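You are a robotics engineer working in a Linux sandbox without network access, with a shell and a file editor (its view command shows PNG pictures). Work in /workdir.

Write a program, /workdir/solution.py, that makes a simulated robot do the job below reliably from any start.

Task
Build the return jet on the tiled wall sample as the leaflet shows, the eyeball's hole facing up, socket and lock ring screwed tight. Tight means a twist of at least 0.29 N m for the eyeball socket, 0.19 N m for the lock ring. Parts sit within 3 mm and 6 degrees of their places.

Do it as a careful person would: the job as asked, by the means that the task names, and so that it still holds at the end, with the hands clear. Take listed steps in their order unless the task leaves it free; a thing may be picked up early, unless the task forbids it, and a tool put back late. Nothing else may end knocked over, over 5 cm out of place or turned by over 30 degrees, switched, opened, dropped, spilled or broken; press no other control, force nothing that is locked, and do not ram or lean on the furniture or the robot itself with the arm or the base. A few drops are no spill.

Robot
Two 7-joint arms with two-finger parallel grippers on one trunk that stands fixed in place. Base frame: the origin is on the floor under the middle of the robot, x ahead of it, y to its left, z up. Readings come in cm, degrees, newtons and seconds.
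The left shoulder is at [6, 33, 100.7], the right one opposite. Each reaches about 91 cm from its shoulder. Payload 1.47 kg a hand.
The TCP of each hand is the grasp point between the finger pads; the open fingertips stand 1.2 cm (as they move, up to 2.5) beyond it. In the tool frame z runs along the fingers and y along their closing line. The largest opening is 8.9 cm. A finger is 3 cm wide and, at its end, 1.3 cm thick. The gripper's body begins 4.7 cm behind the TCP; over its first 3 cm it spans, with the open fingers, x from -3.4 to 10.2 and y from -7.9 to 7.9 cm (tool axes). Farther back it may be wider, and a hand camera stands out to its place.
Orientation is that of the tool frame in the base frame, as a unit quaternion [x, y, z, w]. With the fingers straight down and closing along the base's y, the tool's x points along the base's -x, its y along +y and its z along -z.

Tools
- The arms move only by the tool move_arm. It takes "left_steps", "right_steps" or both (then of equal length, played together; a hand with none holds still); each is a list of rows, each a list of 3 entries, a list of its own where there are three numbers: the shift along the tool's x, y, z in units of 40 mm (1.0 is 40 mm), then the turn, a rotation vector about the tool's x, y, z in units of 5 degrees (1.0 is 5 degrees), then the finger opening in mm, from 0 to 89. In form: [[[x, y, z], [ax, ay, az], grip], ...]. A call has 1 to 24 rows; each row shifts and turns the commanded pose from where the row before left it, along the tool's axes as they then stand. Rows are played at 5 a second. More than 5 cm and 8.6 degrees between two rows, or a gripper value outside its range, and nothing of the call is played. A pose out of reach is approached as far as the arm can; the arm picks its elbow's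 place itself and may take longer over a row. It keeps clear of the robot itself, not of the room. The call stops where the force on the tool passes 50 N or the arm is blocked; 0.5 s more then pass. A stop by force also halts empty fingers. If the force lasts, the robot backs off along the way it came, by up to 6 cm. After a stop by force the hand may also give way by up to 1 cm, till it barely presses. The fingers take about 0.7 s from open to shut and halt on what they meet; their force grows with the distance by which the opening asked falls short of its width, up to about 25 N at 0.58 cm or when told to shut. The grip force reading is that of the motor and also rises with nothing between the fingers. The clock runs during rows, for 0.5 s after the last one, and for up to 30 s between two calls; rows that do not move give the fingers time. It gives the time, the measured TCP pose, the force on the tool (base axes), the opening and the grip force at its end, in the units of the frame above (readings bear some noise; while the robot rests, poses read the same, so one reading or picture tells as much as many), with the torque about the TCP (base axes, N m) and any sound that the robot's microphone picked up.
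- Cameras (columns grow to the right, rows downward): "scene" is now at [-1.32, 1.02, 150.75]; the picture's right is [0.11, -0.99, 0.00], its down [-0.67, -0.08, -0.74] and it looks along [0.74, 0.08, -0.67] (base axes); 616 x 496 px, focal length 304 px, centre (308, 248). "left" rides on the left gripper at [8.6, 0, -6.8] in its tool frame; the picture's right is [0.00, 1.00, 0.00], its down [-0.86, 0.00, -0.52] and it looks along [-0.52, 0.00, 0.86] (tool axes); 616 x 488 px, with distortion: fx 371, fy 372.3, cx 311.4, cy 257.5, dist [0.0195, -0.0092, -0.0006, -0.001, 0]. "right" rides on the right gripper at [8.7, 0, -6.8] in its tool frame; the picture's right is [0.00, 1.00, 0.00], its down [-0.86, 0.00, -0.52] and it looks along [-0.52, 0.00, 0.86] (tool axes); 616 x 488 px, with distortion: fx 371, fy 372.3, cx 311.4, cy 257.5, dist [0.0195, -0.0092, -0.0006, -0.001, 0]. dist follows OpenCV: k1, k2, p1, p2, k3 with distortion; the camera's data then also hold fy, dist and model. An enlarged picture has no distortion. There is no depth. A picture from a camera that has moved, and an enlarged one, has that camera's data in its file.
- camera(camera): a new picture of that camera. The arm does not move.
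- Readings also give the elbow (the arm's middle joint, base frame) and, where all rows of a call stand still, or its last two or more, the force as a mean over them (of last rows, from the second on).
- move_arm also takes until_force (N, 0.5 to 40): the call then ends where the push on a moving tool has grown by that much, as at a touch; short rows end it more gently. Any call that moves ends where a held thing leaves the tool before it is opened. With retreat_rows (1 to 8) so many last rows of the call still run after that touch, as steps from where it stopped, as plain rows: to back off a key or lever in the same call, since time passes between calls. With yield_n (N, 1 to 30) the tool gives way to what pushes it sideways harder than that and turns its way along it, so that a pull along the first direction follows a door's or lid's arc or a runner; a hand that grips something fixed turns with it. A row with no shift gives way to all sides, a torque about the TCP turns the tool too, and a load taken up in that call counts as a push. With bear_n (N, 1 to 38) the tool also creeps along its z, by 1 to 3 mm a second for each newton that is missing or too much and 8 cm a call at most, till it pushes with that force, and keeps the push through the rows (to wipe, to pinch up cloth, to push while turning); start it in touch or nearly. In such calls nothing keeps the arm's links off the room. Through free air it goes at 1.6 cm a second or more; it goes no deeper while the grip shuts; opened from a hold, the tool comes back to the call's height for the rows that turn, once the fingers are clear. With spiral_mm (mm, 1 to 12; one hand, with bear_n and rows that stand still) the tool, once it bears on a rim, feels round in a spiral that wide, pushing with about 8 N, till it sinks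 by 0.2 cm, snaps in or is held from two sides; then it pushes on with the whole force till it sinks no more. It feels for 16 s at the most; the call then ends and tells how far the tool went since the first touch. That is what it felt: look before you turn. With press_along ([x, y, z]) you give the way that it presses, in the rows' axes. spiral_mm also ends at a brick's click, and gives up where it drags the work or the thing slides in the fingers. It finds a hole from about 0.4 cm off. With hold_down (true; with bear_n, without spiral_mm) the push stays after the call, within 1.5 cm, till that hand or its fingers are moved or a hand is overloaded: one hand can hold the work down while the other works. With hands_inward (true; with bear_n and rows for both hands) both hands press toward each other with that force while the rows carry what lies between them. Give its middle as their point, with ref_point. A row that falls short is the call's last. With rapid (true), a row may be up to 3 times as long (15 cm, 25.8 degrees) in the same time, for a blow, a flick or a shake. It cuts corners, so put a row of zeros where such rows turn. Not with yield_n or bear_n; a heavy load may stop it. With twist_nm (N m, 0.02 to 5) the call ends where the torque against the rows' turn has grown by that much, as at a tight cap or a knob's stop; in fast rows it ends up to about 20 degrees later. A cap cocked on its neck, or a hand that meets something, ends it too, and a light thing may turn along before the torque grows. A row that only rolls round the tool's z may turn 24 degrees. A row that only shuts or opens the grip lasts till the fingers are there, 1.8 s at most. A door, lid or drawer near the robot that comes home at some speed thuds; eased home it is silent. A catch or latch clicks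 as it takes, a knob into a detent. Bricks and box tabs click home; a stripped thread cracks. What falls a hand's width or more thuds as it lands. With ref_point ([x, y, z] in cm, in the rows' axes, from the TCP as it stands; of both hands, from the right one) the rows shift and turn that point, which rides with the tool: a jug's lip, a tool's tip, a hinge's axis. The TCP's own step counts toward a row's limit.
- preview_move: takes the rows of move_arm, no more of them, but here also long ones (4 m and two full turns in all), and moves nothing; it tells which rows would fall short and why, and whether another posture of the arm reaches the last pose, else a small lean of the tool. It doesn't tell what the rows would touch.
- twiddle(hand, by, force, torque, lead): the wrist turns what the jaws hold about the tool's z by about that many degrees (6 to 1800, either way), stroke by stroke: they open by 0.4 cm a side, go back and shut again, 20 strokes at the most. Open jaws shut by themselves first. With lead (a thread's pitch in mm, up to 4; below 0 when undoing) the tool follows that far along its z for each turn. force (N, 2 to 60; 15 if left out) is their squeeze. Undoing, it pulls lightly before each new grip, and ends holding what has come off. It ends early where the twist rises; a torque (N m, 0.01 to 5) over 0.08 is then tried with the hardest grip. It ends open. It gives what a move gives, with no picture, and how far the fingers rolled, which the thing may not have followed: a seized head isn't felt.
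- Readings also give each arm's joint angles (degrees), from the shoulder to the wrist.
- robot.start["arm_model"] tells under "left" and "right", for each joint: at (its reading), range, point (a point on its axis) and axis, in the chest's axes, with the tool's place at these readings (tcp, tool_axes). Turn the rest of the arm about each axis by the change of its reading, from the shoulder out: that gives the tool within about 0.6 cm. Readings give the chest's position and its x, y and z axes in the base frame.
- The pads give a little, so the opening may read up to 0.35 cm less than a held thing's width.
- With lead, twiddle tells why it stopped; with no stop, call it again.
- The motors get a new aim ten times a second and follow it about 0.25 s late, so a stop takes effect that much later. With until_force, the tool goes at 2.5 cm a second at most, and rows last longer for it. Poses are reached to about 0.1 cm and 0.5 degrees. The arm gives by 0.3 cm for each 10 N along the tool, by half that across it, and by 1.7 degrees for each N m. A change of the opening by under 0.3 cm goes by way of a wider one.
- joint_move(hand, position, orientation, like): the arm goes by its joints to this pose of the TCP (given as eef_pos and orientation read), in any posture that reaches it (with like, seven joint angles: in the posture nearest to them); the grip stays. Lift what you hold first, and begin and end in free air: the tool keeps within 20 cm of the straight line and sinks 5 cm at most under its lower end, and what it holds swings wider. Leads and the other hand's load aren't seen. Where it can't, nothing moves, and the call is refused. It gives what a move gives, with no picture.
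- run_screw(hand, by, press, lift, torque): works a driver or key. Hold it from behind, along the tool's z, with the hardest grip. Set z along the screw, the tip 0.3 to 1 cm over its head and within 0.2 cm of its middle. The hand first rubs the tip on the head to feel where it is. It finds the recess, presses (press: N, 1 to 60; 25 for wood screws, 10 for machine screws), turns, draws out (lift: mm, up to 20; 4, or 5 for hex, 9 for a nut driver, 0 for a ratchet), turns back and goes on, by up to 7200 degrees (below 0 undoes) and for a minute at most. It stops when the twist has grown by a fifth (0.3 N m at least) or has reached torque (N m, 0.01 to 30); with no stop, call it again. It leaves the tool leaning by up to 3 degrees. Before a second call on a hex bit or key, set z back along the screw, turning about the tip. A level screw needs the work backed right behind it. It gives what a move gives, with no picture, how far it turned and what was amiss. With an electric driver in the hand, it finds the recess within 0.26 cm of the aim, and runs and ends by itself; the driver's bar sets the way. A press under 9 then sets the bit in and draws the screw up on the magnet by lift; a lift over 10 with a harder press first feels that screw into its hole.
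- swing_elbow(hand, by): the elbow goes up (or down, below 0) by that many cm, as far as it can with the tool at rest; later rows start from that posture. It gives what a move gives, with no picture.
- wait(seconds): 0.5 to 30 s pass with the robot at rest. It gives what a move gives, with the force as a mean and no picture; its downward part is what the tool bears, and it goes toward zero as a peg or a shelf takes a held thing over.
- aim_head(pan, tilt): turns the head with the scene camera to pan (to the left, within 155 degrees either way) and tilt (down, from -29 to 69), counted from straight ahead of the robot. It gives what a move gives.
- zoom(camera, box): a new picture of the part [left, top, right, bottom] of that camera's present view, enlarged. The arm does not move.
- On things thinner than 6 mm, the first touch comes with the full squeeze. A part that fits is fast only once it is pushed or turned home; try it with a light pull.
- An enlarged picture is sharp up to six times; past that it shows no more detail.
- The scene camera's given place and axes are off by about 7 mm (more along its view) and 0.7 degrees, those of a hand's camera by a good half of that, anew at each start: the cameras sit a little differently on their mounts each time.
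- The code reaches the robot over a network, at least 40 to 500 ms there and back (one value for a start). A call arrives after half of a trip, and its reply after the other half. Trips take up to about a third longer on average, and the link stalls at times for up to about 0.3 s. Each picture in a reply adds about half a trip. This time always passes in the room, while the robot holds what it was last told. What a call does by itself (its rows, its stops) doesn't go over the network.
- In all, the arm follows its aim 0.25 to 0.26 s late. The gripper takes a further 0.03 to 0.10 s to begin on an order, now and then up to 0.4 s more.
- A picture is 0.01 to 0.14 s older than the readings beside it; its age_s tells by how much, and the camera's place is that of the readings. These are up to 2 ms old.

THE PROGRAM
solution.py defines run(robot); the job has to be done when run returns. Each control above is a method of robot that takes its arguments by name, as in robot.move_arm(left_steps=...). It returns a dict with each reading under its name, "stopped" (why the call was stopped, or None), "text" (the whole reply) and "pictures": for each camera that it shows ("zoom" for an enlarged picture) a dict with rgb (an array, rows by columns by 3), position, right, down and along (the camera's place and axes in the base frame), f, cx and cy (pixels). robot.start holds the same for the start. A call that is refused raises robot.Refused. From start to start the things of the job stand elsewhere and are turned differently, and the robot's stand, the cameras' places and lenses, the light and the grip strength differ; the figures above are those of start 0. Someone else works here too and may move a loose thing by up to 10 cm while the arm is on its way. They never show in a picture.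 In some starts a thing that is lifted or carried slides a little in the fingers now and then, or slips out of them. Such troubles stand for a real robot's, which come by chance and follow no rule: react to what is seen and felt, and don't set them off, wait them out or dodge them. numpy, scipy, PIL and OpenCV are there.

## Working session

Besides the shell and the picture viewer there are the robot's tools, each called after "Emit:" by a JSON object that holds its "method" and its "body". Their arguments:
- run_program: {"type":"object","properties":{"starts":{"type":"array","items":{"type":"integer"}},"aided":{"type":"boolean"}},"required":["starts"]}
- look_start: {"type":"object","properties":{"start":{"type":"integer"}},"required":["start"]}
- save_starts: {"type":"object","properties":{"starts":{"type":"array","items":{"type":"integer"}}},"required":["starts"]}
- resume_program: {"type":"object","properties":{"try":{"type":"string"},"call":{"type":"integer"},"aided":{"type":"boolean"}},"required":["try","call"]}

Start 0 reads:
time: 0.0
left_eef_pos: [44.48, 67.41, 103.25]
left_orientation: [0.0, 1.0, 0.0, 0.0]
left_wrist_force: [-0.4, 0.1, 0.0]
left_ft_torque: [0.02, 0.01, -0.03]
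left_finger_gap: 8.9
left_grip_force: 0.0
left_joint angles: [-28.8, 7.5, -14.1, 97.3, 1.9, 75.4, 136.8]
left_elbow: [13.17, 38.44, 129.25]
right_eef_pos: [43.4, -16.09, 107.05]
right_orientation: [0.0, 1.0, 0.0, 0.001]
right_wrist_force: [-1.2, 0.3, -0.6]
right_ft_torque: [0.01, -0.02, 0.01]
right_finger_gap: 8.87
right_grip_force: 0.0
right_joint angles: [85.2, -23.0, -50.0, 113.4, -17.6, 82.2, -139.9]
right_elbow: [9.28, -41.68, 128.92]
chest position: [-0.01, 0.0, 100.68]
chest axes: [[1.0, 0.0, 0.0], [0.0, 1.0, 0.0], [0.0, 0.0, 1.0]]
head pan, tilt: [6.5, 42.3]
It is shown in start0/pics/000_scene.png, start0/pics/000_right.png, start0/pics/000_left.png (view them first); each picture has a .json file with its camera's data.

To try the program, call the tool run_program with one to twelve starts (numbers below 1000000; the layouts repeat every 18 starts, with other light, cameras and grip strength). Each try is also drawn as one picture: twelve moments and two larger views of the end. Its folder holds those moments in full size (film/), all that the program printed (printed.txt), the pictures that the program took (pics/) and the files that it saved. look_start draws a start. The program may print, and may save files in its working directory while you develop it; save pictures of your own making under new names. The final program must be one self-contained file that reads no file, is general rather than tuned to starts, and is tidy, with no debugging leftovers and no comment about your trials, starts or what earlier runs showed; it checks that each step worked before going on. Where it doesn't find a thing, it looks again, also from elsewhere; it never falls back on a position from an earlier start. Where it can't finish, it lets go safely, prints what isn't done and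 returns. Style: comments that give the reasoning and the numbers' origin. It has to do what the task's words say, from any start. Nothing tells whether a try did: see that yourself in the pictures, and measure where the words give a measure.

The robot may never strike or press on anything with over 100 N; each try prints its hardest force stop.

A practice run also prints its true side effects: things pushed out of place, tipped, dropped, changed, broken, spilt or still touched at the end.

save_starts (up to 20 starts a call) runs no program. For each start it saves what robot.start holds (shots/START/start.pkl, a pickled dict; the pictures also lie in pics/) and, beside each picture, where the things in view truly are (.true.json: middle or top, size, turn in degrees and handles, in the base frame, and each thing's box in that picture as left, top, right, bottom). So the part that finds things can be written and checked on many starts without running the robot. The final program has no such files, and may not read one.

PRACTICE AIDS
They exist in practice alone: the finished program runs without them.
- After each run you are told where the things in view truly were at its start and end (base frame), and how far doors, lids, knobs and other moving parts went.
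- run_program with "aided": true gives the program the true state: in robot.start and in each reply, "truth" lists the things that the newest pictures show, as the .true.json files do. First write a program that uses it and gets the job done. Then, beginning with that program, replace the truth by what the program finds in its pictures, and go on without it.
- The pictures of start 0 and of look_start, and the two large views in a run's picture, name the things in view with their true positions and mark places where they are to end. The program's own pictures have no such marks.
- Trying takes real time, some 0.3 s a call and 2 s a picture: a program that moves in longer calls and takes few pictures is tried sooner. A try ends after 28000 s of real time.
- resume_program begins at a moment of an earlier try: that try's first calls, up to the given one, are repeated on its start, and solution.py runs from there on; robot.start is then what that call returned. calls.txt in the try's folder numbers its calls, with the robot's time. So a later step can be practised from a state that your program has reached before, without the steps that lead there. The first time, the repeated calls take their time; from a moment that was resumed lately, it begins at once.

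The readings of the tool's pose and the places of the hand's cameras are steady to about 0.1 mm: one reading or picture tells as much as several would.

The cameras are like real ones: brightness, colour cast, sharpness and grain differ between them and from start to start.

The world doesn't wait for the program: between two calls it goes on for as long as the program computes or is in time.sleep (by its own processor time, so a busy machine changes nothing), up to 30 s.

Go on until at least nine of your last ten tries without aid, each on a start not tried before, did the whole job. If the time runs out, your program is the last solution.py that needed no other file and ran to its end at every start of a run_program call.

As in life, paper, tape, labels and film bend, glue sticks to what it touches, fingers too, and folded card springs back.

```bash
cd /workdir; ls -laR . | head -50; cat start0/pics/*.json; nproc; free -g
```

```text
.:
total 16
drwxr-xr-x  4 agent agent 4096 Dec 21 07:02 .
drwxr-xr-x 22 root  root  4096 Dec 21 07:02 ..
drwxr-xr-x  2 agent agent 4096 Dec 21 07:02 pics
drwxr-xr-x  3 agent agent 4096 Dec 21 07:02 start0

./pics:
total 8
drwxr-xr-x 2 agent agent 4096 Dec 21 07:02 .
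drwxr-xr-x 4 agent agent 4096 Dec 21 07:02 ..

./start0:
total 12
drwxr-xr-x 3 agent agent 4096 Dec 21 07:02 .
drwxr-xr-x 4 agent agent 4096 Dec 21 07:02 ..
drwxr-xr-x 2 agent agent 4096 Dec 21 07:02 pics

./start0/pics:
total 1024
drwxr-xr-x 2 agent agent   4096 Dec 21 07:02 .
drwxr-xr-x 3 agent agent   4096 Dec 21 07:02 ..
-rw-r--r-- 1 agent agent    270 Jan  1  1970 000_left.json
-rw-r--r-- 1 agent agent 319563 Jan  1  1970 000_left.png
-rw-r--r-- 1 agent agent    269 Jan  1  1970 000_right.json
-rw-r--r-- 1 agent agent 335518 Jan  1  1970 000_right.png
-rw-r--r-- 1 agent agent    193 Jan  1  1970 000_scene.json
-rw-r--r-- 1 agent agent 365194 Jan  1  1970 000_scene.png
{"position": [35.77, 67.43, 109.99], "right": [-0.0007, 1.0, 0.0003], "down": [0.855, 0.0005, 0.5186], "along": [0.5186, 0.0005, -0.855], "f": 371.0, "cx": 311.4, "cy": 257.5, "fy": 372.3, "dist": [0.0195, -0.0092, -0.0006, -0.001, 0], "model": "radial", "age_s": 0.038}{"position": [34.74, -16.04, 113.72], "right": [-0.0003, 1.0, 0.0003], "down": [0.8542, 0.0001, 0.52], "along": [0.52, 0.0004, -0.8542], "f": 371.0, "cx": 311.4, "cy": 257.5, "fy": 372.3, "dist": [0.0195, -0.0092, -0.0006, -0.001, 0], "model": "radial", "age_s": 0.034}{"position": [-1.32, 1.02, 150.75], "right": [0.1138, -0.9935, 0.0], "down": [-0.6682, -0.0765, -0.74], "along": [0.7352, 0.0842, -0.6726], "f": 304.5, "cx": 308.0, "cy": 248.0, "age_s": 0.028}2
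               total        used        free      shared  buff/cache   available
Mem:               3           0           3           0           0           3
Swap:              0           0           0
```

View /workdir/start0/pics/000_scene.png

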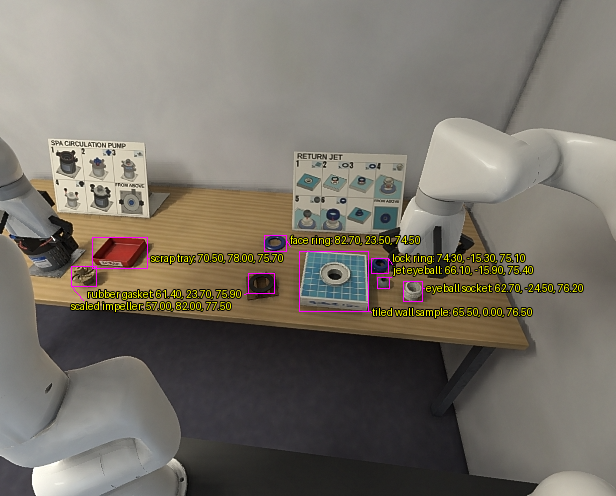

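View /workdir/start0/pics/000_right.png

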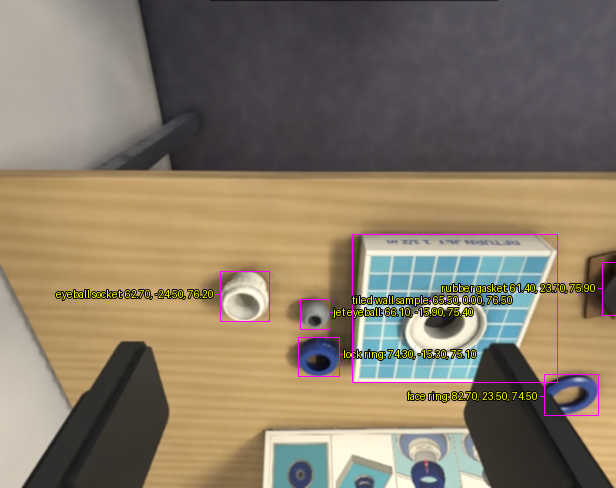

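View /workdir/start0/pics/000_left.png

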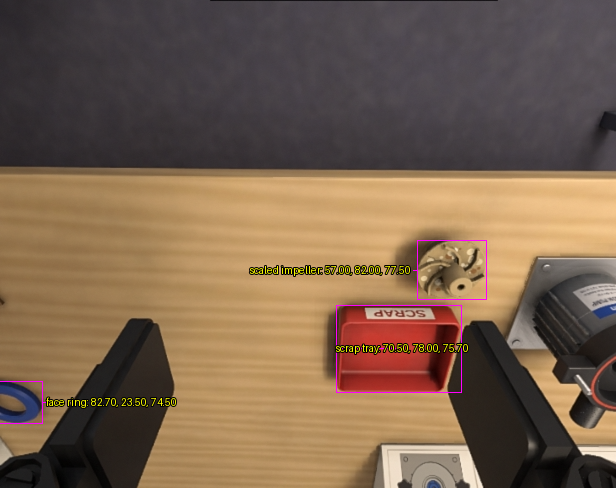

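```bash
cd /workdir; cat > solution.py <<'EOF'
import pprint
def run(robot):
    s = robot.start
    pprint.pprint({k:v for k,v in s.items() if k!='pictures'})
    r = robot.zoom(camera="scene", box=[285,145,415,240])
    print(r['text'])
    print({k:v for k,v in r['pictures']['zoom'].items() if k!='rgb'}, r['pictures']['zoom']['rgb'].shape)
    robot.zoom(camera="scene", box=[290,150,355,200])
    robot.zoom(camera="scene", box=[345,150,410,200])
    robot.zoom(camera="scene", box=[290,190,355,240])
    robot.zoom(camera="scene", box=[345,190,410,240])
    robot.zoom(camera="scene", box=[235,225,315,305])
    robot.zoom(camera="scene", box=[295,245,375,315])
    robot.zoom(camera="scene", box=[360,245,440,315])
    robot.zoom(camera="right", box=[210,260,350,380])
    robot.zoom(camera="right", box=[390,270,500,370])
EOF
```

```text
(no output)
```

Emit:
{"method": "run_program", "body": {"starts": [0], "aided": true}}

```text
start 0: the program ran to its end; ended at 2 s after 10 calls; force stops 0; side effects: none; picture: runs/001_start0/film.png
truly, at the start (base frame, cm): rubber gasket middle [61.4, 23.7, 75.9], turned -72.0 degrees; face ring middle [82.7, 23.5, 74.5], turned -96.0 degrees; jet eyeball middle [66.1, -15.9, 75.4], turned -114.0 degrees; eyeball socket middle [62.7, -24.5, 76.2], turned -103.0 degrees; lock ring middle [74.3, -15.3, 75.1], turned -94.0 degrees; scaled impeller middle [57.0, 82.0, 77.5], turned -90.0 degrees; scrap tray middle [70.5, 78.0, 75.7], turned -90.0 degrees; tiled wall sample middle [65.5, 0.0, 76.5], turned -90.0 degrees
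truly, at the end (base frame, cm): rubber gasket middle [61.4, 23.7, 75.9], turned -72.0 degrees; face ring middle [82.7, 23.5, 74.5], turned -96.0 degrees; jet eyeball middle [66.1, -15.9, 75.4], turned -114.0 degrees; eyeball socket middle [62.7, -24.5, 76.2], turned -103.0 degrees; lock ring middle [74.3, -15.3, 75.1], turned -94.0 degrees; scaled impeller middle [57.0, 82.0, 77.5], turned -90.0 degrees; scrap tray middle [70.5, 78.0, 75.7], turned -90.0 degrees; tiled wall sample middle [65.5, 0.0, 76.5], turned -90.0 degrees
\n'
         'right_orientation: [0.0, 1.0, 0.0, 0.001]\n'
         'right_wrist_force: [-1.2, 0.3, -0.6]\n'
         'right_ft_torque: [0.01, -0.02, 0.01]\n'
         'right_finger_gap: 8.87\n'
         'right_grip_force: 0.0\n'
         'right_joint angles: [85.2, -23.0, -50.0, 113.4, -17.6, 82.2, '
         '-139.9]\n'
         'right_elbow: [9.28, -41.68, 128.92]\n'
         'chest position: [-0.01, 0.0, 100.68]\n'
         'chest axes: [[1.0, 0.0, 0.0], [0.0, 1.0, 0.0], [0.0, 0.0, 1.0]]\n'
         'head pan, tilt: [6.5, 42.3]',
 'time': 0.0,
 'truth': [{'centre': [61.4, 23.7, 75.9],
            'foot_top_z': [75.7, 76.1],
            'name': 'rubber gasket',
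            'size': [8.4, 8.4, 0.4],
            'tilt': 0,
            'yaw': -72.0},
           {'centre': [82.7, 23.5, 74.5],
            'foot_top_z': [74.0, 75.1],
            'name': 'face ring',
            'size': [8.4, 8.4, 1.1],
            'tilt': 0,
            'yaw': -96.0},
           {'centre': [66.1, -15.9, 75.4],
            'foot_top_z': [74.0, 76.9],
            'name': 'jet eyeball',
            'size': [3.8, 3.8, 2.9],
            'tilt': 0,
            'yaw': -114.0},
           {'centre': [62.7, -24.5, 76.2],
            'foot_top_z': [74.0, 78.4],
            'name': 'eyeball socket',
            'size': [5.7, 5.7, 4.4],
            'tilt': 0,
            'yaw': -103.0},
           {'centre': [74.3, -15.3, 75.1],
            'foot_top_z': [74.0, 76.2],
            'name': 'lock ring',
            'size': [5.8, 5.8, 2.2],
            'tilt': 0,
            'yaw': -94.0},
           {'centre': [57.0, 82.0, 77.5],
            'foot_top_z': [74.0, 81.0],
            'name': 'scaled impeller',
            'size': [7.0, 7.0, 7.0],
            'tilt': 0,
            'yaw': -90.0},
           {'centre': [70.5, 78.0, 75.7],
            'foot_top_z': [74.0, 77.5],
            'name': 'scrap tray',
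            'size': [14.0, 12.0, 3.5],
            'tilt': 0,
            'yaw': -90.0},
           {'centre': [65.5, 0.0, 76.5],
            'foot_top_z': [74.0, 79.0],
            'name': 'tiled wall sample',
            'size': [20.8, 20.8, 5.0],
            'tilt': 0,
            'yaw': -90.0}]}
4.74 times; it has an f, cx and cy of its own
{'position': array([ -1.31,   1.02, 150.75]), 'right': array([ 0.1138, -0.9935,  0.    ]), 'down': array([-0.6682, -0.0765, -0.74  ]), 'along': array([ 0.7352,  0.0842, -0.6726]), 'f': 1442.8, 'cx': 109.0, 'cy': 511.0, 'age_s': 0.044} (496, 616, 3)
```

Emit:
{"method": "save_starts", "body": {"starts": [0,1,2,3,4,5,6,7,8,9,10,11,12,13,14,15,16,17]}}

```text
shots/0: start.pkl, pics/000_scene.true.json, pics/000_right.true.json, pics/000_left.true.json
shots/1: start.pkl, pics/000_scene.true.json, pics/000_right.true.json, pics/000_left.true.json
shots/2: start.pkl, pics/000_scene.true.json, pics/000_right.true.json, pics/000_left.true.json
shots/3: start.pkl, pics/000_scene.true.json, pics/000_right.true.json, pics/000_left.true.json
shots/4: start.pkl, pics/000_scene.true.json, pics/000_right.true.json, pics/000_left.true.json
shots/5: start.pkl, pics/000_scene.true.json, pics/000_right.true.json, pics/000_left.true.json
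shots/6: start.pkl, pics/000_scene.true.json, pics/000_right.true.json, pics/000_left.true.json
shots/7: start.pkl, pics/000_scene.true.json, pics/000_right.true.json, pics/000_left.true.json
shots/8: start.pkl, pics/000_scene.true.json, pics/000_right.true.json, pics/000_left.true.json
shots/9: start.pkl, pics/000_scene.true.json, pics/000_right.true.json, pics/000_left.true.json
shots/10: start.pkl, pics/000_scene.true.json, pics/000_right.true.json, pics/000_left.true.json
shots/11: start.pkl, pics/000_scene.true.json, pics/000_right.true.json, pics/000_left.true.json
shots/12: start.pkl, pics/000_scene.true.json, pics/000_right.true.json, pics/000_left.true.json
shots/13: start.pkl, pics/000_scene.true.json, pics/000_right.true.json, pics/000_left.true.json
shots/14: start.pkl, pics/000_scene.true.json, pics/000_right.true.json, pics/000_left.true.json
shots/15: start.pkl, pics/000_scene.true.json, pics/000_right.true.json, pics/000_left.true.json
shots/16: start.pkl, pics/000_scene.true.json, pics/000_right.true.json, pics/000_left.true.json
shots/17: start.pkl, pics/000_scene.true.json, pics/000_right.true.json, pics/000_left.true.json
```

```bash
cd /workdir; ls -R runs/001_start0; head -150 runs/001_start0/printed.txt; cat runs/001_start0/calls.txt
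```

```text
runs/001_start0:
calls.txt
film
film.png
pics
printed.txt
solution.py

runs/001_start0/film:
00_0s.png
01_0s.png
02_0s.png
03_0s.png
04_0s.png
05_0s.png
06_2s.png
07_2s.png
08_2s.png
09_2s.png
10_2s.png
11_2s.png

runs/001_start0/pics:
000_left.json
000_left.png
000_right.json
000_right.png
000_scene.json
000_scene.png
001_zoom.json
001_zoom.png
002_zoom.json
002_zoom.png
003_zoom.json
003_zoom.png
004_zoom.json
004_zoom.png
005_zoom.json
005_zoom.png
006_zoom.json
006_zoom.png
007_zoom.json
007_zoom.png
008_zoom.json
008_zoom.png
009_zoom.json
009_zoom.png
010_zoom.json
010_zoom.png
{'arm_model': {'left': {'at': [-28.75, 7.5, -14.05, 97.33, 1.87, 75.41, 136.84],
                        'axis': [[0.0, 0.0, -1.0],
                                 [-0.481, 0.8767, 0.0],
                                 [-0.1144, -0.0628, -0.9915],
                                 [-0.6777, 0.7347, 0.0317],
                                 [-0.7059, -0.662, 0.2519],
                                 [-0.6841, 0.7294, 0.0],
                                 [0.0, -0.0001, 1.0]],
                        'point': [[6.0, 33.0, 0.0],
                                  [6.0, 33.0, 0.0],
                                  [9.35, 34.84, 29.05],
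                                  [13.16, 38.39, 28.39],
                                  [38.94, 62.21, 27.25],
                                  [38.94, 62.21, 27.25],
                                  [44.48, 67.41, 17.55]],
                        'range': [[-175.0, 175.0],
                                  [-116.0, 118.0],
                                  [-175.0, 175.0],
                                  [-3.0, 181.0],
                                  [-175.0, 175.0],
                                  [-95.0, 178.0],
                                  [-175.0, 175.0]],
                        'slides': [False,
                                   False,
                                   False,
                                   False,
                                   False,
                                   False,
                                   False],
                        'tcp': [44.48, 67.41, 2.57],
                        'tool_axes': [[-1.0, 0.0, 0.0],
                                      [0.0, 1.0, 0.0001],
                                      [0.0, 0.0001, -1.0]]},
               'right': {'at': [85.22,
                                -23.03,
                                -49.96,
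                                113.38,
                                -17.65,
                                82.23,
                                -139.91],
                         'axis': [[0.0, 0.0, 1.0],
                                  [-0.9965, 0.0834, 0.0],
                                  [-0.0326, -0.3899, 0.9203],
                                  [-0.5823, 0.7558, 0.2995],
                                  [0.7586, 0.6376, -0.1341],
                                  [-0.6435, 0.7654, -0.001],
                                  [0.0014, -0.0001, -1.0]],
                         'point': [[6.0, -33.0, 0.0],
                                   [6.0, -33.0, 0.0],
                                   [5.04, -44.42, 26.96],
                                   [9.31, -41.66, 28.29],
                                   [37.56, -20.98, 31.01],
                                   [37.56, -20.98, 31.01],
                                   [43.39, -16.09, 21.32]],
                         'range': [[-175.0, 175.0],
                                   [-116.0, 118.0],
                                   [-175.0, 175.0],
                                   [-3.0, 181.0],
                                   [-175.0, 175.0],
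                                   [-95.0, 178.0],
                                   [-175.0, 175.0]],
                         'slides': [False,
                                    False,
                                    False,
                                    False,
                                    False,
                                    False,
                                    False],
                         'tcp': [43.41, -16.09, 6.34],
                         'tool_axes': [[-1.0, 0.0007, -0.0014],
                                       [0.0007, 1.0, -0.0001],
                                       [0.0014, -0.0001, -1.0]]}},
 'chest axes': [[1.0, 0.0, 0.0], [0.0, 1.0, 0.0], [0.0, 0.0, 1.0]],
 'chest position': [-0.01, 0.0, 100.68],
 'head pan, tilt': [6.5, 42.3],
 'left_eef_pos': [44.48, 67.41, 103.25],
 'left_elbow': [13.17, 38.44, 129.25],
 'left_finger_gap': 8.9,
 'left_ft_torque': [0.02, 0.01, -0.03],
 'left_grip_force': 0.0,
 'left_joint angles': [-28.8, 7.5, -14.1, 97.3, 1.9, 75.4, 136.8],
 'left_orientation': [0.0, 1.0, 0.0, 0.0],
 'left_wrist_force': [-0.4, 0.1, 0.0],
 'right_eef_pos': [43.4, -16.09, 107.05],
 'right_elbow': [9.28, -41.68, 128.92],
 'right_finger_gap': 8.87,
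 'right_ft_torque': [0.01, -0.02, 0.01],
 'right_grip_force': 0.0,
 'right_joint angles': [85.2, -23.0, -50.0, 113.4, -17.6, 82.2, -139.9],
 'right_orientation': [0.0, 1.0, 0.0, 0.001],
 'right_wrist_force': [-1.2, 0.3, -0.6],
 'stopped': None,
 'text': 'time: 0.0\n'
         'left_eef_pos: [44.48, 67.41, 103.25]\n'
         'left_orientation: [0.0, 1.0, 0.0, 0.0]\n'
         'left_wrist_force: [-0.4, 0.1, 0.0]\n'
         'left_ft_torque: [0.02, 0.01, -0.03]\n'
         'left_finger_gap: 8.9\n'
         'left_grip_force: 0.0\n'
         'left_joint angles: [-28.8, 7.5, -14.1, 97.3, 1.9, 75.4, 136.8]\n'
         'left_elbow: [13.17, 38.44, 129.25]\n'
         'right_eef_pos: [43.4, -16.09, 107.05]\n'
         'right_orientation: [0.0, 1.0, 0.0, 0.001]\n'
         'right_wrist_force: [-1.2, 0.3, -0.6]\n'
         'right_ft_torque: [0.01, -0.02, 0.01]\n'
         'right_finger_gap: 8.87\n'
         'right_grip_force: 0.0\n'
         'right_joint angles: [85.2, -23.0, -50.0, 113.4, -17.6, 82.2, '
         '-139.9]\n'
         'right_elbow: [9.28, -41.68, 128.92]\n'
         'chest position: [-0.01, 0.0, 100.68]\n'
         'chest axes: [[1.0, 0.0, 0.0], [0.0, 1.0, 0.0], [0.0, 0.0, 1.0]]\n'
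         'head pan, tilt: [6.5, 42.3]',
 'time': 0.0,
 'truth': [{'centre': [61.4, 23.7, 75.9],
            'foot_top_z': [75.7, 76.1],
            'name': 'rubber gasket',
            'size': [8.4, 8.4, 0.4],
            'tilt': 0,
            'yaw': -72.0},
           {'centre': [82.7, 23.5, 74.5],
            'foot_top_z': [74.0, 75.1],
            'name': 'face ring',
            'size': [8.4, 8.4, 1.1],
            'tilt': 0,
            'yaw': -96.0},
           {'centre': [66.1, -15.9, 75.4],
            'foot_top_z': [74.0, 76.9],
            'name': 'jet eyeball',
            'size': [3.8, 3.8, 2.9],
            'tilt': 0,
            'yaw': -114.0},
           {'centre': [62.7, -24.5, 76.2],
            'foot_top_z': [74.0, 78.4],
            'name': 'eyeball socket',
            'size': [5.7, 5.7, 4.4],
            'tilt': 0,
            'yaw': -103.0},
           {'centre': [74.3, -15.3, 75.1],
            'foot_top_z': [74.0, 76.2],
            'name': 'lock ring',
            'size': [5.8, 5.8, 2.2],
            'tilt': 0,
            'yaw': -94.0},
           {'centre': [57.0, 82.0, 77.5],
            'foot_top_z': [74.0, 81.0],
            'name': 'scaled impeller',
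            'size': [7.0, 7.0, 7.0],
            'tilt': 0,
            'yaw': -90.0},
1 0.1 s zoom
2 0.3 s zoom
3 0.6 s zoom
4 0.8 s zoom
5 0.9 s zoom
6 1.1 s zoom
7 1.4 s zoom
8 1.6 s zoom
9 1.8 s zoom
10 2.0 s zoom
```

View /workdir/runs/001_start0/pics/001_zoom.png

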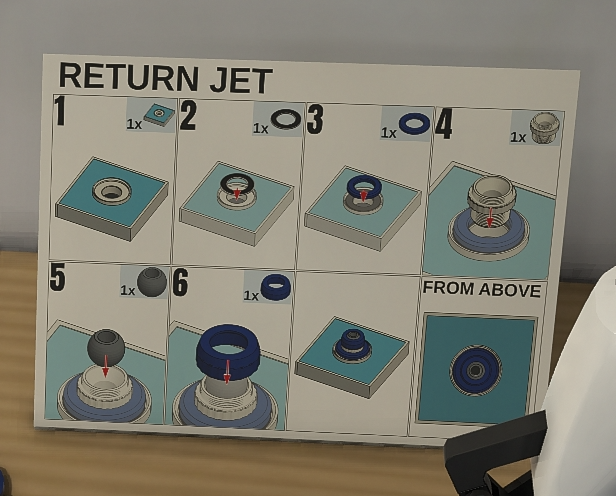

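```bash
cd /workdir; mkdir -p tmp; cat > mont.py <<'EOF'
import sys
from PIL import Image, ImageDraw
def mont(out, files, cols=2, scale=1.0):
    ims=[Image.open(f).convert('RGB') for f in files]
    w=int(max(i.width for i in ims)*scale); h=int(max(i.height for i in ims)*scale)
    rows=(len(ims)+cols-1)//cols
    M=Image.new('RGB',(w*cols,h*rows))
    for k,(i,f) in enumerate(zip(ims,files)):
        i=i.resize((int(i.width*scale),int(i.height*scale)),Image.LANCZOS)
        ImageDraw.Draw(i).text((3,3),'/'.join(f.split('/')[-3:]),fill=(255,255,0))
        M.paste(i,((k%cols)*w,(k//cols)*h))
    M.save(out)
if __name__=='__main__':
    mont(sys.argv[1],sys.argv[4:],int(sys.argv[2]),float(sys.argv[3]))
EOF
python3 mont.py tmp/a.png 2 1 runs/001_start0/pics/00[2345]_zoom.png; python3 mont.py tmp/b.png 3 0.9 runs/001_start0/pics/00[6789]_zoom.png runs/001_start0/pics/010_zoom.png
```

```text
(no output)
```

View /workdir/tmp/a.png

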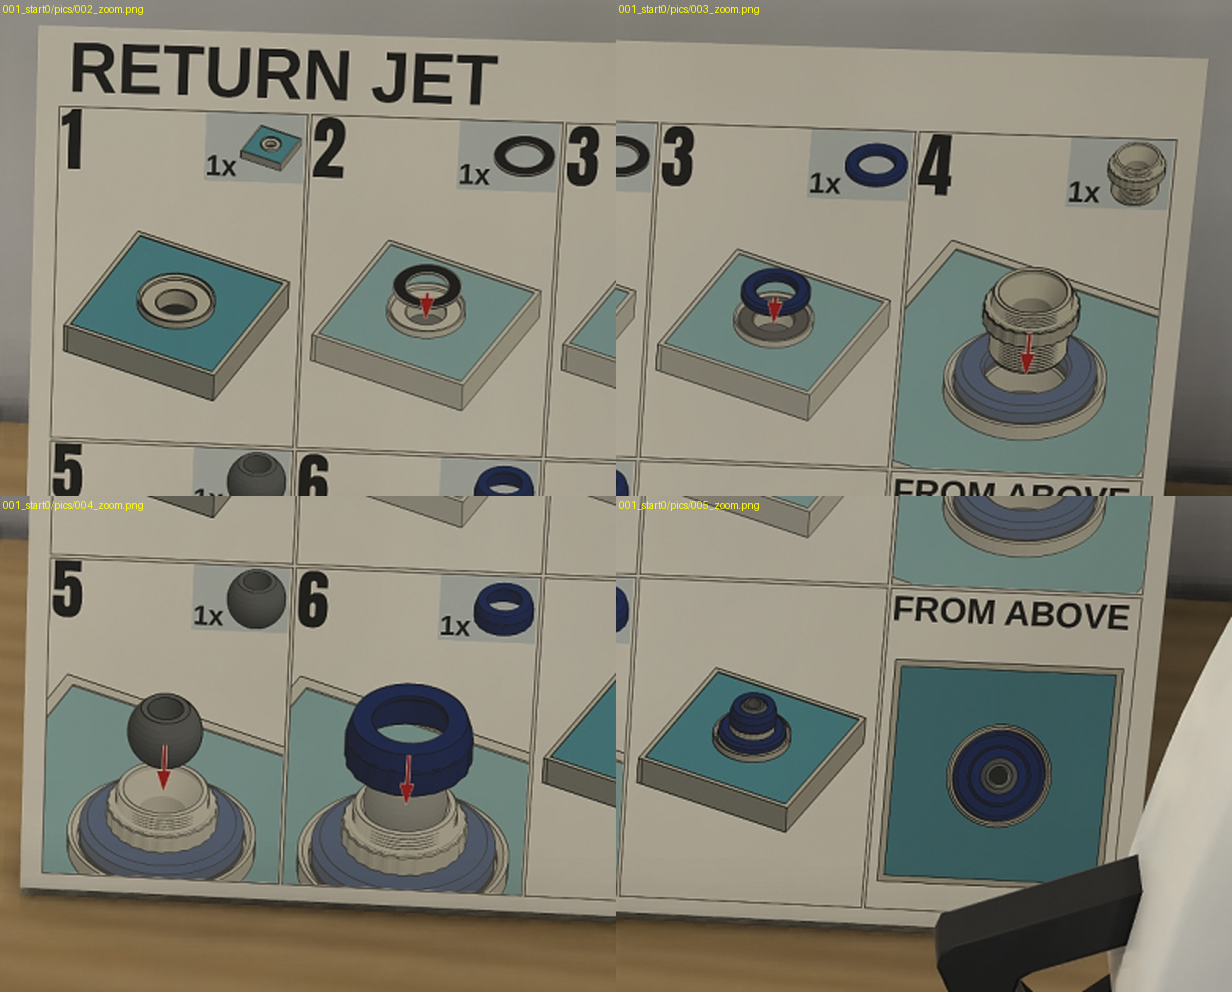

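View /workdir/tmp/b.png

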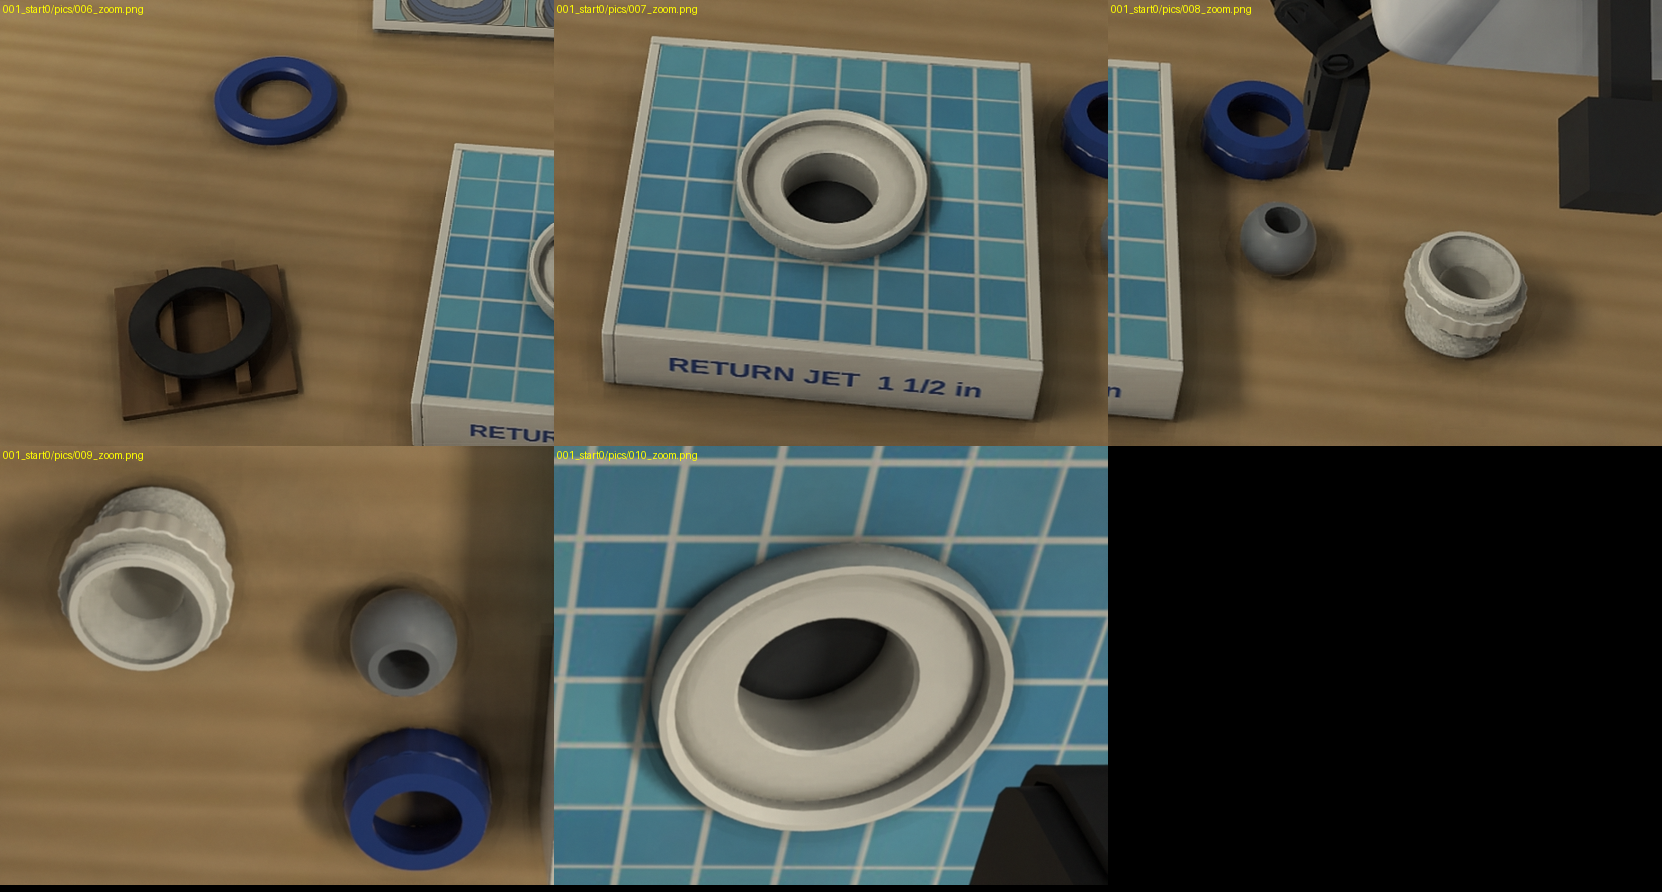

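```bash
cd /workdir; python3 mont.py tmp/a.png 3 1 $(for i in 1 2 3 4 5 6 7 8 9; do echo shots/$i/pics/000_scene.png; done); python3 mont.py tmp/b.png 3 1 $(for i in 10 11 12 13 14 15 16 17 0; do echo shots/$i/pics/000_scene.png; done); cat shots/0/pics/000_scene.true.json | head -c 1500; echo; python3 - <<'EOF'
import json,pickle
for i in range(18):
    s=pickle.load(open(f'shots/{i}/start.pkl','rb'))
    T={}
    for c in ('scene','left','right'):
        d=json.load(open(f'shots/{i}/pics/000_{c}.true.json'))
        d=d if isinstance(d,list) else d.get('things',d)
        for t in d: T[t['name']]=t
    print(i,s['left_eef_pos'],s['right_eef_pos'],s['head pan, tilt'],s['chest position'], s['chest axes'][0])
    for n,t in T.items():
        print('    ',n,t.get('centre'),t.get('size'),t.get('yaw'),t.get('tilt'))
EOF
```

```text
{"time_s": 0.0, "things": [{"name": "rubber gasket", "centre": [61.4, 23.7, 75.9], "size": [8.4, 8.4, 0.4], "yaw": -72.0, "tilt": 0, "foot_top_z": [75.7, 76.1], "box": [248, 273, 274, 293]}, {"name": "face ring", "centre": [82.7, 23.5, 74.5], "size": [8.4, 8.4, 1.1], "yaw": -96.0, "tilt": 0, "foot_top_z": [74.0, 75.1], "box": [264, 235, 286, 251]}, {"name": "jet eyeball", "centre": [66.1, -15.9, 75.4], "size": [3.8, 3.8, 2.9], "yaw": -114.0, "tilt": 0, "foot_top_z": [74.0, 76.9], "box": [377, 277, 389, 288]}, {"name": "eyeball socket", "centre": [62.7, -24.5, 76.2], "size": [5.7, 5.7, 4.4], "yaw": -103.0, "tilt": 0, "foot_top_z": [74.0, 78.4], "box": [403, 281, 422, 301]}, {"name": "lock ring", "centre": [74.3, -15.3, 75.1], "size": [5.8, 5.8, 2.2], "yaw": -94.0, "tilt": 0, "foot_top_z": [74.0, 76.2], "box": [371, 258, 388, 273]}, {"name": "scaled impeller", "centre": [57.0, 82.0, 77.5], "size": [7.0, 7.0, 7.0], "yaw": -90.0, "tilt": 0, "foot_top_z":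 [74.0, 81.0], "box": [71, 266, 96, 286]}, {"name": "scrap tray", "centre": [70.5, 78.0, 75.7], "size": [14.0, 12.0, 3.5], "yaw": -90.0, "tilt": 0, "foot_top_z": [74.0, 77.5], "box": [92, 237, 147, 268]}, {"name": "tiled wall sample", "centre": [65.5, 0.0, 76.5], "size": [20.8, 20.8, 5.0], "yaw": -90.0, "tilt": 0, "foot_top_z": [74.0, 79.0], "box": [299, 251, 368, 311]}]}
0 [44.48, 67.41, 103.25] [43.4, -16.09, 107.05] [6.5, 42.3] [-0.01, 0.0, 100.68] [1.0, 0.0, 0.0]
     rubber gasket [61.4, 23.7, 75.9] [8.4, 8.4, 0.4] -72.0 0
     face ring [82.7, 23.5, 74.5] [8.4, 8.4, 1.1] -96.0 0
     jet eyeball [66.1, -15.9, 75.4] [3.8, 3.8, 2.9] -114.0 0
     eyeball socket [62.7, -24.5, 76.2] [5.7, 5.7, 4.4] -103.0 0
     lock ring [74.3, -15.3, 75.1] [5.8, 5.8, 2.2] -94.0 0
     scaled impeller [57.0, 82.0, 77.5] [7.0, 7.0, 7.0] -90.0 0
     scrap tray [70.5, 78.0, 75.7] [14.0, 12.0, 3.5] -90.0 0
     tiled wall sample [65.5, 0.0, 76.5] [20.8, 20.8, 5.0] -90.0 0
1 [42.48, 18.34, 101.04] [35.6, -16.32, 109.8] [-0.7, 46.8] [0.0, 0.01, 100.7] [1.0, 0.0, 0.0]
     rubber gasket [62.1, 22.7, 75.9] [8.4, 8.4, 0.4] -83.0 0
     face ring [81.8, 17.8, 74.5] [8.4, 8.4, 1.1] -95.0 0
     jet eyeball [66.4, -16.9, 75.4] [3.8, 3.8, 2.9] -62.0 0
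     eyeball socket [58.3, -20.9, 76.2] [5.7, 5.7, 4.4] -89.0 0
     lock ring [77.2, -24.7, 75.1] [5.8, 5.8, 2.2] -90.0 0
     gasket rest [62.1, 22.7, 74.8] [10.0, 10.0, 1.7] -83.0 0
     tiled wall sample [65.5, 0.0, 76.5] [20.8, 20.8, 5.0] -90.0 0
2 [45.07, 66.73, 104.1] [42.6, -18.06, 101.53] [11.1, 54.5] [0.01, 0.0, 100.7] [1.0, 0.0, 0.0]
     rubber gasket [58.7, 25.7, 75.9] [8.4, 8.4, 0.4] -96.0 0
     face ring [73.8, 25.9, 74.5] [8.4, 8.4, 1.1] -121.0 0
     jet eyeball [70.1, -22.0, 75.4] [3.8, 3.8, 2.9] -99.0 0
     eyeball socket [61.9, -23.1, 76.2] [5.7, 5.7, 4.4] -113.0 0
     lock ring [81.6, -22.0, 75.1] [5.8, 5.8, 2.2] -84.0 0
     scaled impeller [57.0, 82.0, 77.5] [7.0, 7.0, 7.0] -90.0 0
     tiled wall sample [65.5, 0.0, 76.5] [20.8, 20.8, 5.0] -90.0 0
     scrap tray [70.5, 78.0, 75.7] [14.0, 12.0, 3.5] -90.0 0
3 [48.89, 21.5, 100.28] [42.1, -19.21, 108.65] [3.4, 44.8] [0.01, -0.01, 100.71] [1.0, 0.0, 0.0]
     rubber gasket [63.0, 27.0, 75.9] [8.4, 8.4, 0.4] -94.0 0
     face ring [80.1, 22.4, 74.5] [8.4, 8.4, 1.1] -71.0 0
     jet eyeball [69.1, -16.7, 75.4] [3.8, 3.8, 2.9] -60.0 0
     eyeball socket [56.5, -20.4, 76.2] [5.7, 5.7, 4.4] -113.0 0
     lock ring [68.4, -27.9, 75.1] [5.8, 5.8, 2.2] -69.0 0
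     gasket rest [63.0, 27.0, 74.8] [10.0, 10.0, 1.7] -94.0 0
     tiled wall sample [65.5, 0.0, 76.5] [20.8, 20.8, 5.0] -90.0 0
4 [40.7, 22.0, 109.26] [43.53, -15.82, 106.71] [-0.4, 45.2] [-0.02, 0.0, 100.7] [1.0, 0.0, 0.0]
     rubber gasket [62.6, 25.8, 75.9] [8.4, 8.4, 0.4] -92.0 0
     face ring [75.6, 23.6, 74.5] [8.4, 8.4, 1.1] -96.0 0
     jet eyeball [72.7, -18.3, 75.4] [3.8, 3.8, 2.9] -77.0 0
     eyeball socket [60.4, -18.3, 76.2] [5.7, 5.7, 4.4] -127.0 0
     lock ring [89.8, -14.6, 75.1] [5.8, 5.8, 2.2] -92.0 0
     tiled wall sample [65.5, 0.0, 76.5] [20.8, 20.8, 5.0] -90.0 0
     gasket rest [62.6, 25.8, 74.8] [10.0, 10.0, 1.7] -92.0 0
5 [43.96, 14.5, 106.42] [40.1, -23.11, 104.07] [3.0, 47.5] [-0.0, 0.0, 100.69] [1.0, 0.0, 0.0]
     rubber gasket [59.5, 25.6, 75.9] [8.4, 8.4, 0.4] -87.0 0
     face ring [77.1, 24.9, 74.5] [8.4, 8.4, 1.1] -67.0 0
     jet eyeball [67.1, -20.2, 75.4] [3.8, 3.8, 2.9] -124.0 0
     eyeball socket [57.8, -18.0, 76.2] [5.7, 5.7, 4.4] -120.0 0
     lock ring [79.0, -25.3, 75.1] [5.8, 5.8, 2.2] -100.0 0
     gasket rest [59.5, 25.6, 74.8] [10.0, 10.0, 1.7] -87.0 0
     tiled wall sample [65.5, 0.0, 76.5] [20.8, 20.8, 5.0] -90.0 0
6 [42.31, 18.73, 104.46] [39.63, -23.89, 105.58] [0.2, 46.1] [-0.02, 0.0, 100.69] [1.0, 0.0, 0.0]
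     rubber gasket [58.1, 18.7, 75.9] [8.4, 8.4, 0.4] -88.0 0
     face ring [81.9, 19.8, 74.5] [8.4, 8.4, 1.1] -106.0 0
     jet eyeball [69.7, -15.0, 75.4] [3.8, 3.8, 2.9] -103.0 0
     eyeball socket [59.8, -18.7, 76.2] [5.7, 5.7, 4.4] -81.0 0
     lock ring [69.8, -28.0, 75.1] [5.8, 5.8, 2.2] -56.0 0
     gasket rest [58.1, 18.7, 74.8] [10.0, 10.0, 1.7] -88.0 0
     tiled wall sample [65.5, 0.0, 76.5] [20.8, 20.8, 5.0] -90.0 0
7 [42.2, 19.04, 103.94] [39.73, -23.74, 105.29] [-5.5, 50.0] [-0.01, -0.01, 100.7] [1.0, 0.0, 0.0]
     rubber gasket [58.6, 20.0, 75.9] [8.4, 8.4, 0.4] -114.0 0
     face ring [71.1, 24.8, 74.5] [8.4, 8.4, 1.1] -86.0 0
     jet eyeball [73.0, -15.7, 75.4] [3.8, 3.8, 2.9] -84.0 0
     eyeball socket [57.8, -22.1, 76.2] [5.7, 5.7, 4.4] -103.0 0
     lock ring [74.2, -24.5, 75.1] [5.8, 5.8, 2.2] -125.0 0
     gasket rest [58.6, 20.0, 74.8] [10.0, 10.0, 1.7] -114.0 0
     tiled wall sample [65.5, 0.0, 76.5] [20.8, 20.8, 5.0] -90.0 0
8 [42.39, 18.58, 106.14] [39.86, -23.5, 109.28] [1.6, 48.1] [-0.0, 0.0, 100.7] [1.0, 0.0, 0.0]
     rubber gasket [56.4, 22.3, 75.9] [8.4, 8.4, 0.4] -87.0 0
     face ring [74.6, 25.2, 74.5] [8.4, 8.4, 1.1] -96.0 0
     jet eyeball [65.8, -17.7, 75.4] [3.8, 3.8, 2.9] -109.0 0
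     eyeball socket [56.7, -17.8, 76.2] [5.7, 5.7, 4.4] -90.0 0
     lock ring [69.9, -28.2, 75.1] [5.8, 5.8, 2.2] -114.0 0
     gasket rest [56.4, 22.3, 74.8] [10.0, 10.0, 1.7] -87.0 0
     tiled wall sample [65.5, 0.0, 76.5] [20.8, 20.8, 5.0] -90.0 0
9 [48.23, 22.92, 99.6] [42.63, -18.09, 105.94] [4.6, 48.1] [0.0, 0.0, 100.72] [1.0, 0.0, 0.0]
     rubber gasket [57.0, 19.3, 75.9] [8.4, 8.4, 0.4] -102.0 0
     face ring [73.6, 23.8, 74.5] [8.4, 8.4, 1.1] -128.0 0
     jet eyeball [70.9, -23.5, 75.4] [3.8, 3.8, 2.9] -63.0 0
     eyeball socket [62.0, -21.5, 76.2] [5.7, 5.7, 4.4] -117.0 0
     lock ring [80.5, -17.1, 75.1] [5.8, 5.8, 2.2] -78.0 0
     gasket rest [57.0, 19.3, 74.8] [10.0, 10.0, 1.7] -102.0 0
     tiled wall sample [65.5, 0.0, 76.5] [20.8, 20.8, 5.0] -90.0 0
10 [43.25, 16.48, 106.41] [45.62, -26.94, 99.56] [-1.2, 38.5] [0.0, -0.0, 100.69] [1.0, 0.0, 0.0]
     rubber gasket [63.6, 21.1, 75.9] [8.4, 8.4, 0.4] -53.0 0
     face ring [76.9, 20.2, 74.5] [8.4, 8.4, 1.1] -95.0 0
     jet eyeball [69.4, -24.2, 75.4] [3.8, 3.8, 2.9] -102.0 0
     eyeball socket [57.2, -20.9, 76.2] [5.7, 5.7, 4.4] -122.0 0
     lock ring [77.4, -22.7, 75.1] [5.8, 5.8, 2.2] -76.0 0
     gasket rest [63.6, 21.1, 74.8] [10.0, 10.0, 1.7] -53.0 0
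     tiled wall sample [65.5, 0.0, 76.5] [20.8, 20.8, 5.0] -90.0 0
11 [43.72, 15.13, 101.48] [41.84, -19.78, 103.18] [-6.1, 43.2] [0.01, -0.02, 100.71] [1.0, 0.0, 0.0]
     rubber gasket [58.1, 23.8, 75.9] [8.4, 8.4, 0.4] -61.0 0
     face ring [81.8, 20.2, 74.5] [8.4, 8.4, 1.1] -78.0 0
     jet eyeball [69.9, -19.7, 75.4] [3.8, 3.8, 2.9] -87.0 0
     eyeball socket [57.7, -23.5, 76.2] [5.7, 5.7, 4.4] -63.0 0
     lock ring [76.9, -23.1, 75.1] [5.8, 5.8, 2.2] -94.0 0
     gasket rest [58.1, 23.8, 74.8] [10.0, 10.0, 1.7] -61.0 0
     tiled wall sample [65.5, 0.0, 76.5] [20.8, 20.8, 5.0] -90.0 0
12 [44.2, 13.76, 106.34] [49.13, -29.36, 103.61] [2.8, 46.4] [0.01, 0.01, 100.69] [1.0, 0.0, 0.0]
     rubber gasket [60.3, 21.0, 75.9] [8.4, 8.4, 0.4] -84.0 0
     face ring [83.9, 23.1, 74.5] [8.4, 8.4, 1.1] -100.0 0
     jet eyeball [67.9, -17.3, 75.4] [3.8, 3.8, 2.9] -56.0 0
     eyeball socket [59.9, -21.2, 76.2] [5.7, 5.7, 4.4] -78.0 0
     lock ring [75.4, -23.6, 75.1] [5.8, 5.8, 2.2] -80.0 0
     gasket rest [60.3, 21.0, 74.8] [10.0, 10.0, 1.7] -84.0 0
     tiled wall sample [65.5, 0.0, 76.5] [20.8, 20.8, 5.0] -90.0 0
13 [37.78, 10.26, 107.0] [47.83, -28.33, 100.42] [5.1, 49.3] [-0.01, -0.01, 100.7] [1.0, 0.0, 0.0]
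     rubber gasket [63.4, 20.0, 75.9] [8.4, 8.4, 0.4] -94.0 0
     face ring [75.8, 26.5, 74.5] [8.4, 8.4, 1.1] -102.0 0
     jet eyeball [70.1, -25.7, 75.4] [3.8, 3.8, 2.9] -100.0 0
     eyeball socket [54.0, -18.4, 76.2] [5.7, 5.7, 4.4] -108.0 0
     lock ring [80.2, -20.6, 75.1] [5.8, 5.8, 2.2] -88.0 0
     tiled wall sample [65.5, 0.0, 76.5] [20.8, 20.8, 5.0] -90.0 0
     gasket rest [63.4, 20.0, 74.8] [10.0, 10.0, 1.7] -94.0 0
14 [43.51, 15.75, 99.65] [40.61, -22.18, 102.7] [0.2, 48.9] [-0.0, -0.0, 100.7] [1.0, 0.0, 0.0]
     rubber gasket [59.5, 19.7, 75.9] [8.4, 8.4, 0.4] -118.0 0
     face ring [77.9, 17.3, 74.5] [8.4, 8.4, 1.1] -99.0 0
     jet eyeball [63.5, -17.4, 75.4] [3.8, 3.8, 2.9] -72.0 0
     eyeball socket [54.1, -17.5, 76.2] [5.7, 5.7, 4.4] -87.0 0
     lock ring [71.2, -27.4, 75.1] [5.8, 5.8, 2.2] -100.0 0
     gasket rest [59.5, 19.7, 74.8] [10.0, 10.0, 1.7] -118.0 0
     tiled wall sample [65.5, 0.0, 76.5] [20.8, 20.8, 5.0] -90.0 0
15 [44.62, 12.31, 100.76] [42.83, -17.52, 107.56] [6.0, 38.3] [-0.0, 0.02, 100.7] [1.0, 0.0, 0.0]
     rubber gasket [57.5, 19.3, 75.9] [8.4, 8.4, 0.4] -92.0 0
     face ring [76.8, 20.8, 74.5] [8.4, 8.4, 1.1] -84.0 0
     jet eyeball [67.0, -15.5, 75.4] [3.8, 3.8, 2.9] -114.0 0
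     eyeball socket [56.8, -18.4, 76.2] [5.7, 5.7, 4.4] -96.0 0
     lock ring [73.6, -24.2, 75.1] [5.8, 5.8, 2.2] -97.0 0
     gasket rest [57.5, 19.3, 74.8] [10.0, 10.0, 1.7] -92.0 0
     tiled wall sample [65.5, 0.0, 76.5] [20.8, 20.8, 5.0] -90.0 0
16 [36.67, 13.78, 110.07] [41.62, -20.2, 101.9] [-2.2, 47.7] [-0.01, 0.0, 100.69] [1.0, 0.0, 0.0]
     rubber gasket [60.6, 21.2, 75.9] [8.4, 8.4, 0.4] -100.0 0
     face ring [75.6, 27.7, 74.5] [8.4, 8.4, 1.1] -85.0 0
     jet eyeball [68.6, -17.7, 75.4] [3.8, 3.8, 2.9] -114.0 0
     eyeball socket [57.9, -17.6, 76.2] [5.7, 5.7, 4.4] -100.0 0
     lock ring [73.6, -25.8, 75.1] [5.8, 5.8, 2.2] -83.0 0
     tiled wall sample [65.5, 0.0, 76.5] [20.8, 20.8, 5.0] -90.0 0
     gasket rest [60.6, 21.2, 74.8] [10.0, 10.0, 1.7] -100.0 0
17 [45.74, 65.96, 99.13] [41.71, -20.07, 103.68] [-7.4, 41.3] [0.0, -0.02, 100.69] [1.0, 0.0, 0.0]
     rubber gasket [61.4, 23.4, 75.9] [8.4, 8.4, 0.4] -95.0 0
     face ring [74.7, 21.4, 74.5] [8.4, 8.4, 1.1] -110.0 0
     jet eyeball [67.3, -17.4, 75.4] [3.8, 3.8, 2.9] -107.0 0
     eyeball socket [53.7, -21.9, 76.2] [5.7, 5.7, 4.4] -96.0 0
     lock ring [71.4, -28.2, 75.1] [5.8, 5.8, 2.2] -106.0 0
     scaled impeller [57.0, 82.0, 77.5] [7.0, 7.0, 7.0] -90.0 0
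     scrap tray [70.5, 78.0, 75.7] [14.0, 12.0, 3.5] -90.0 0
     tiled wall sample [65.5, 0.0, 76.5] [20.8, 20.8, 5.0] -90.0 0
```

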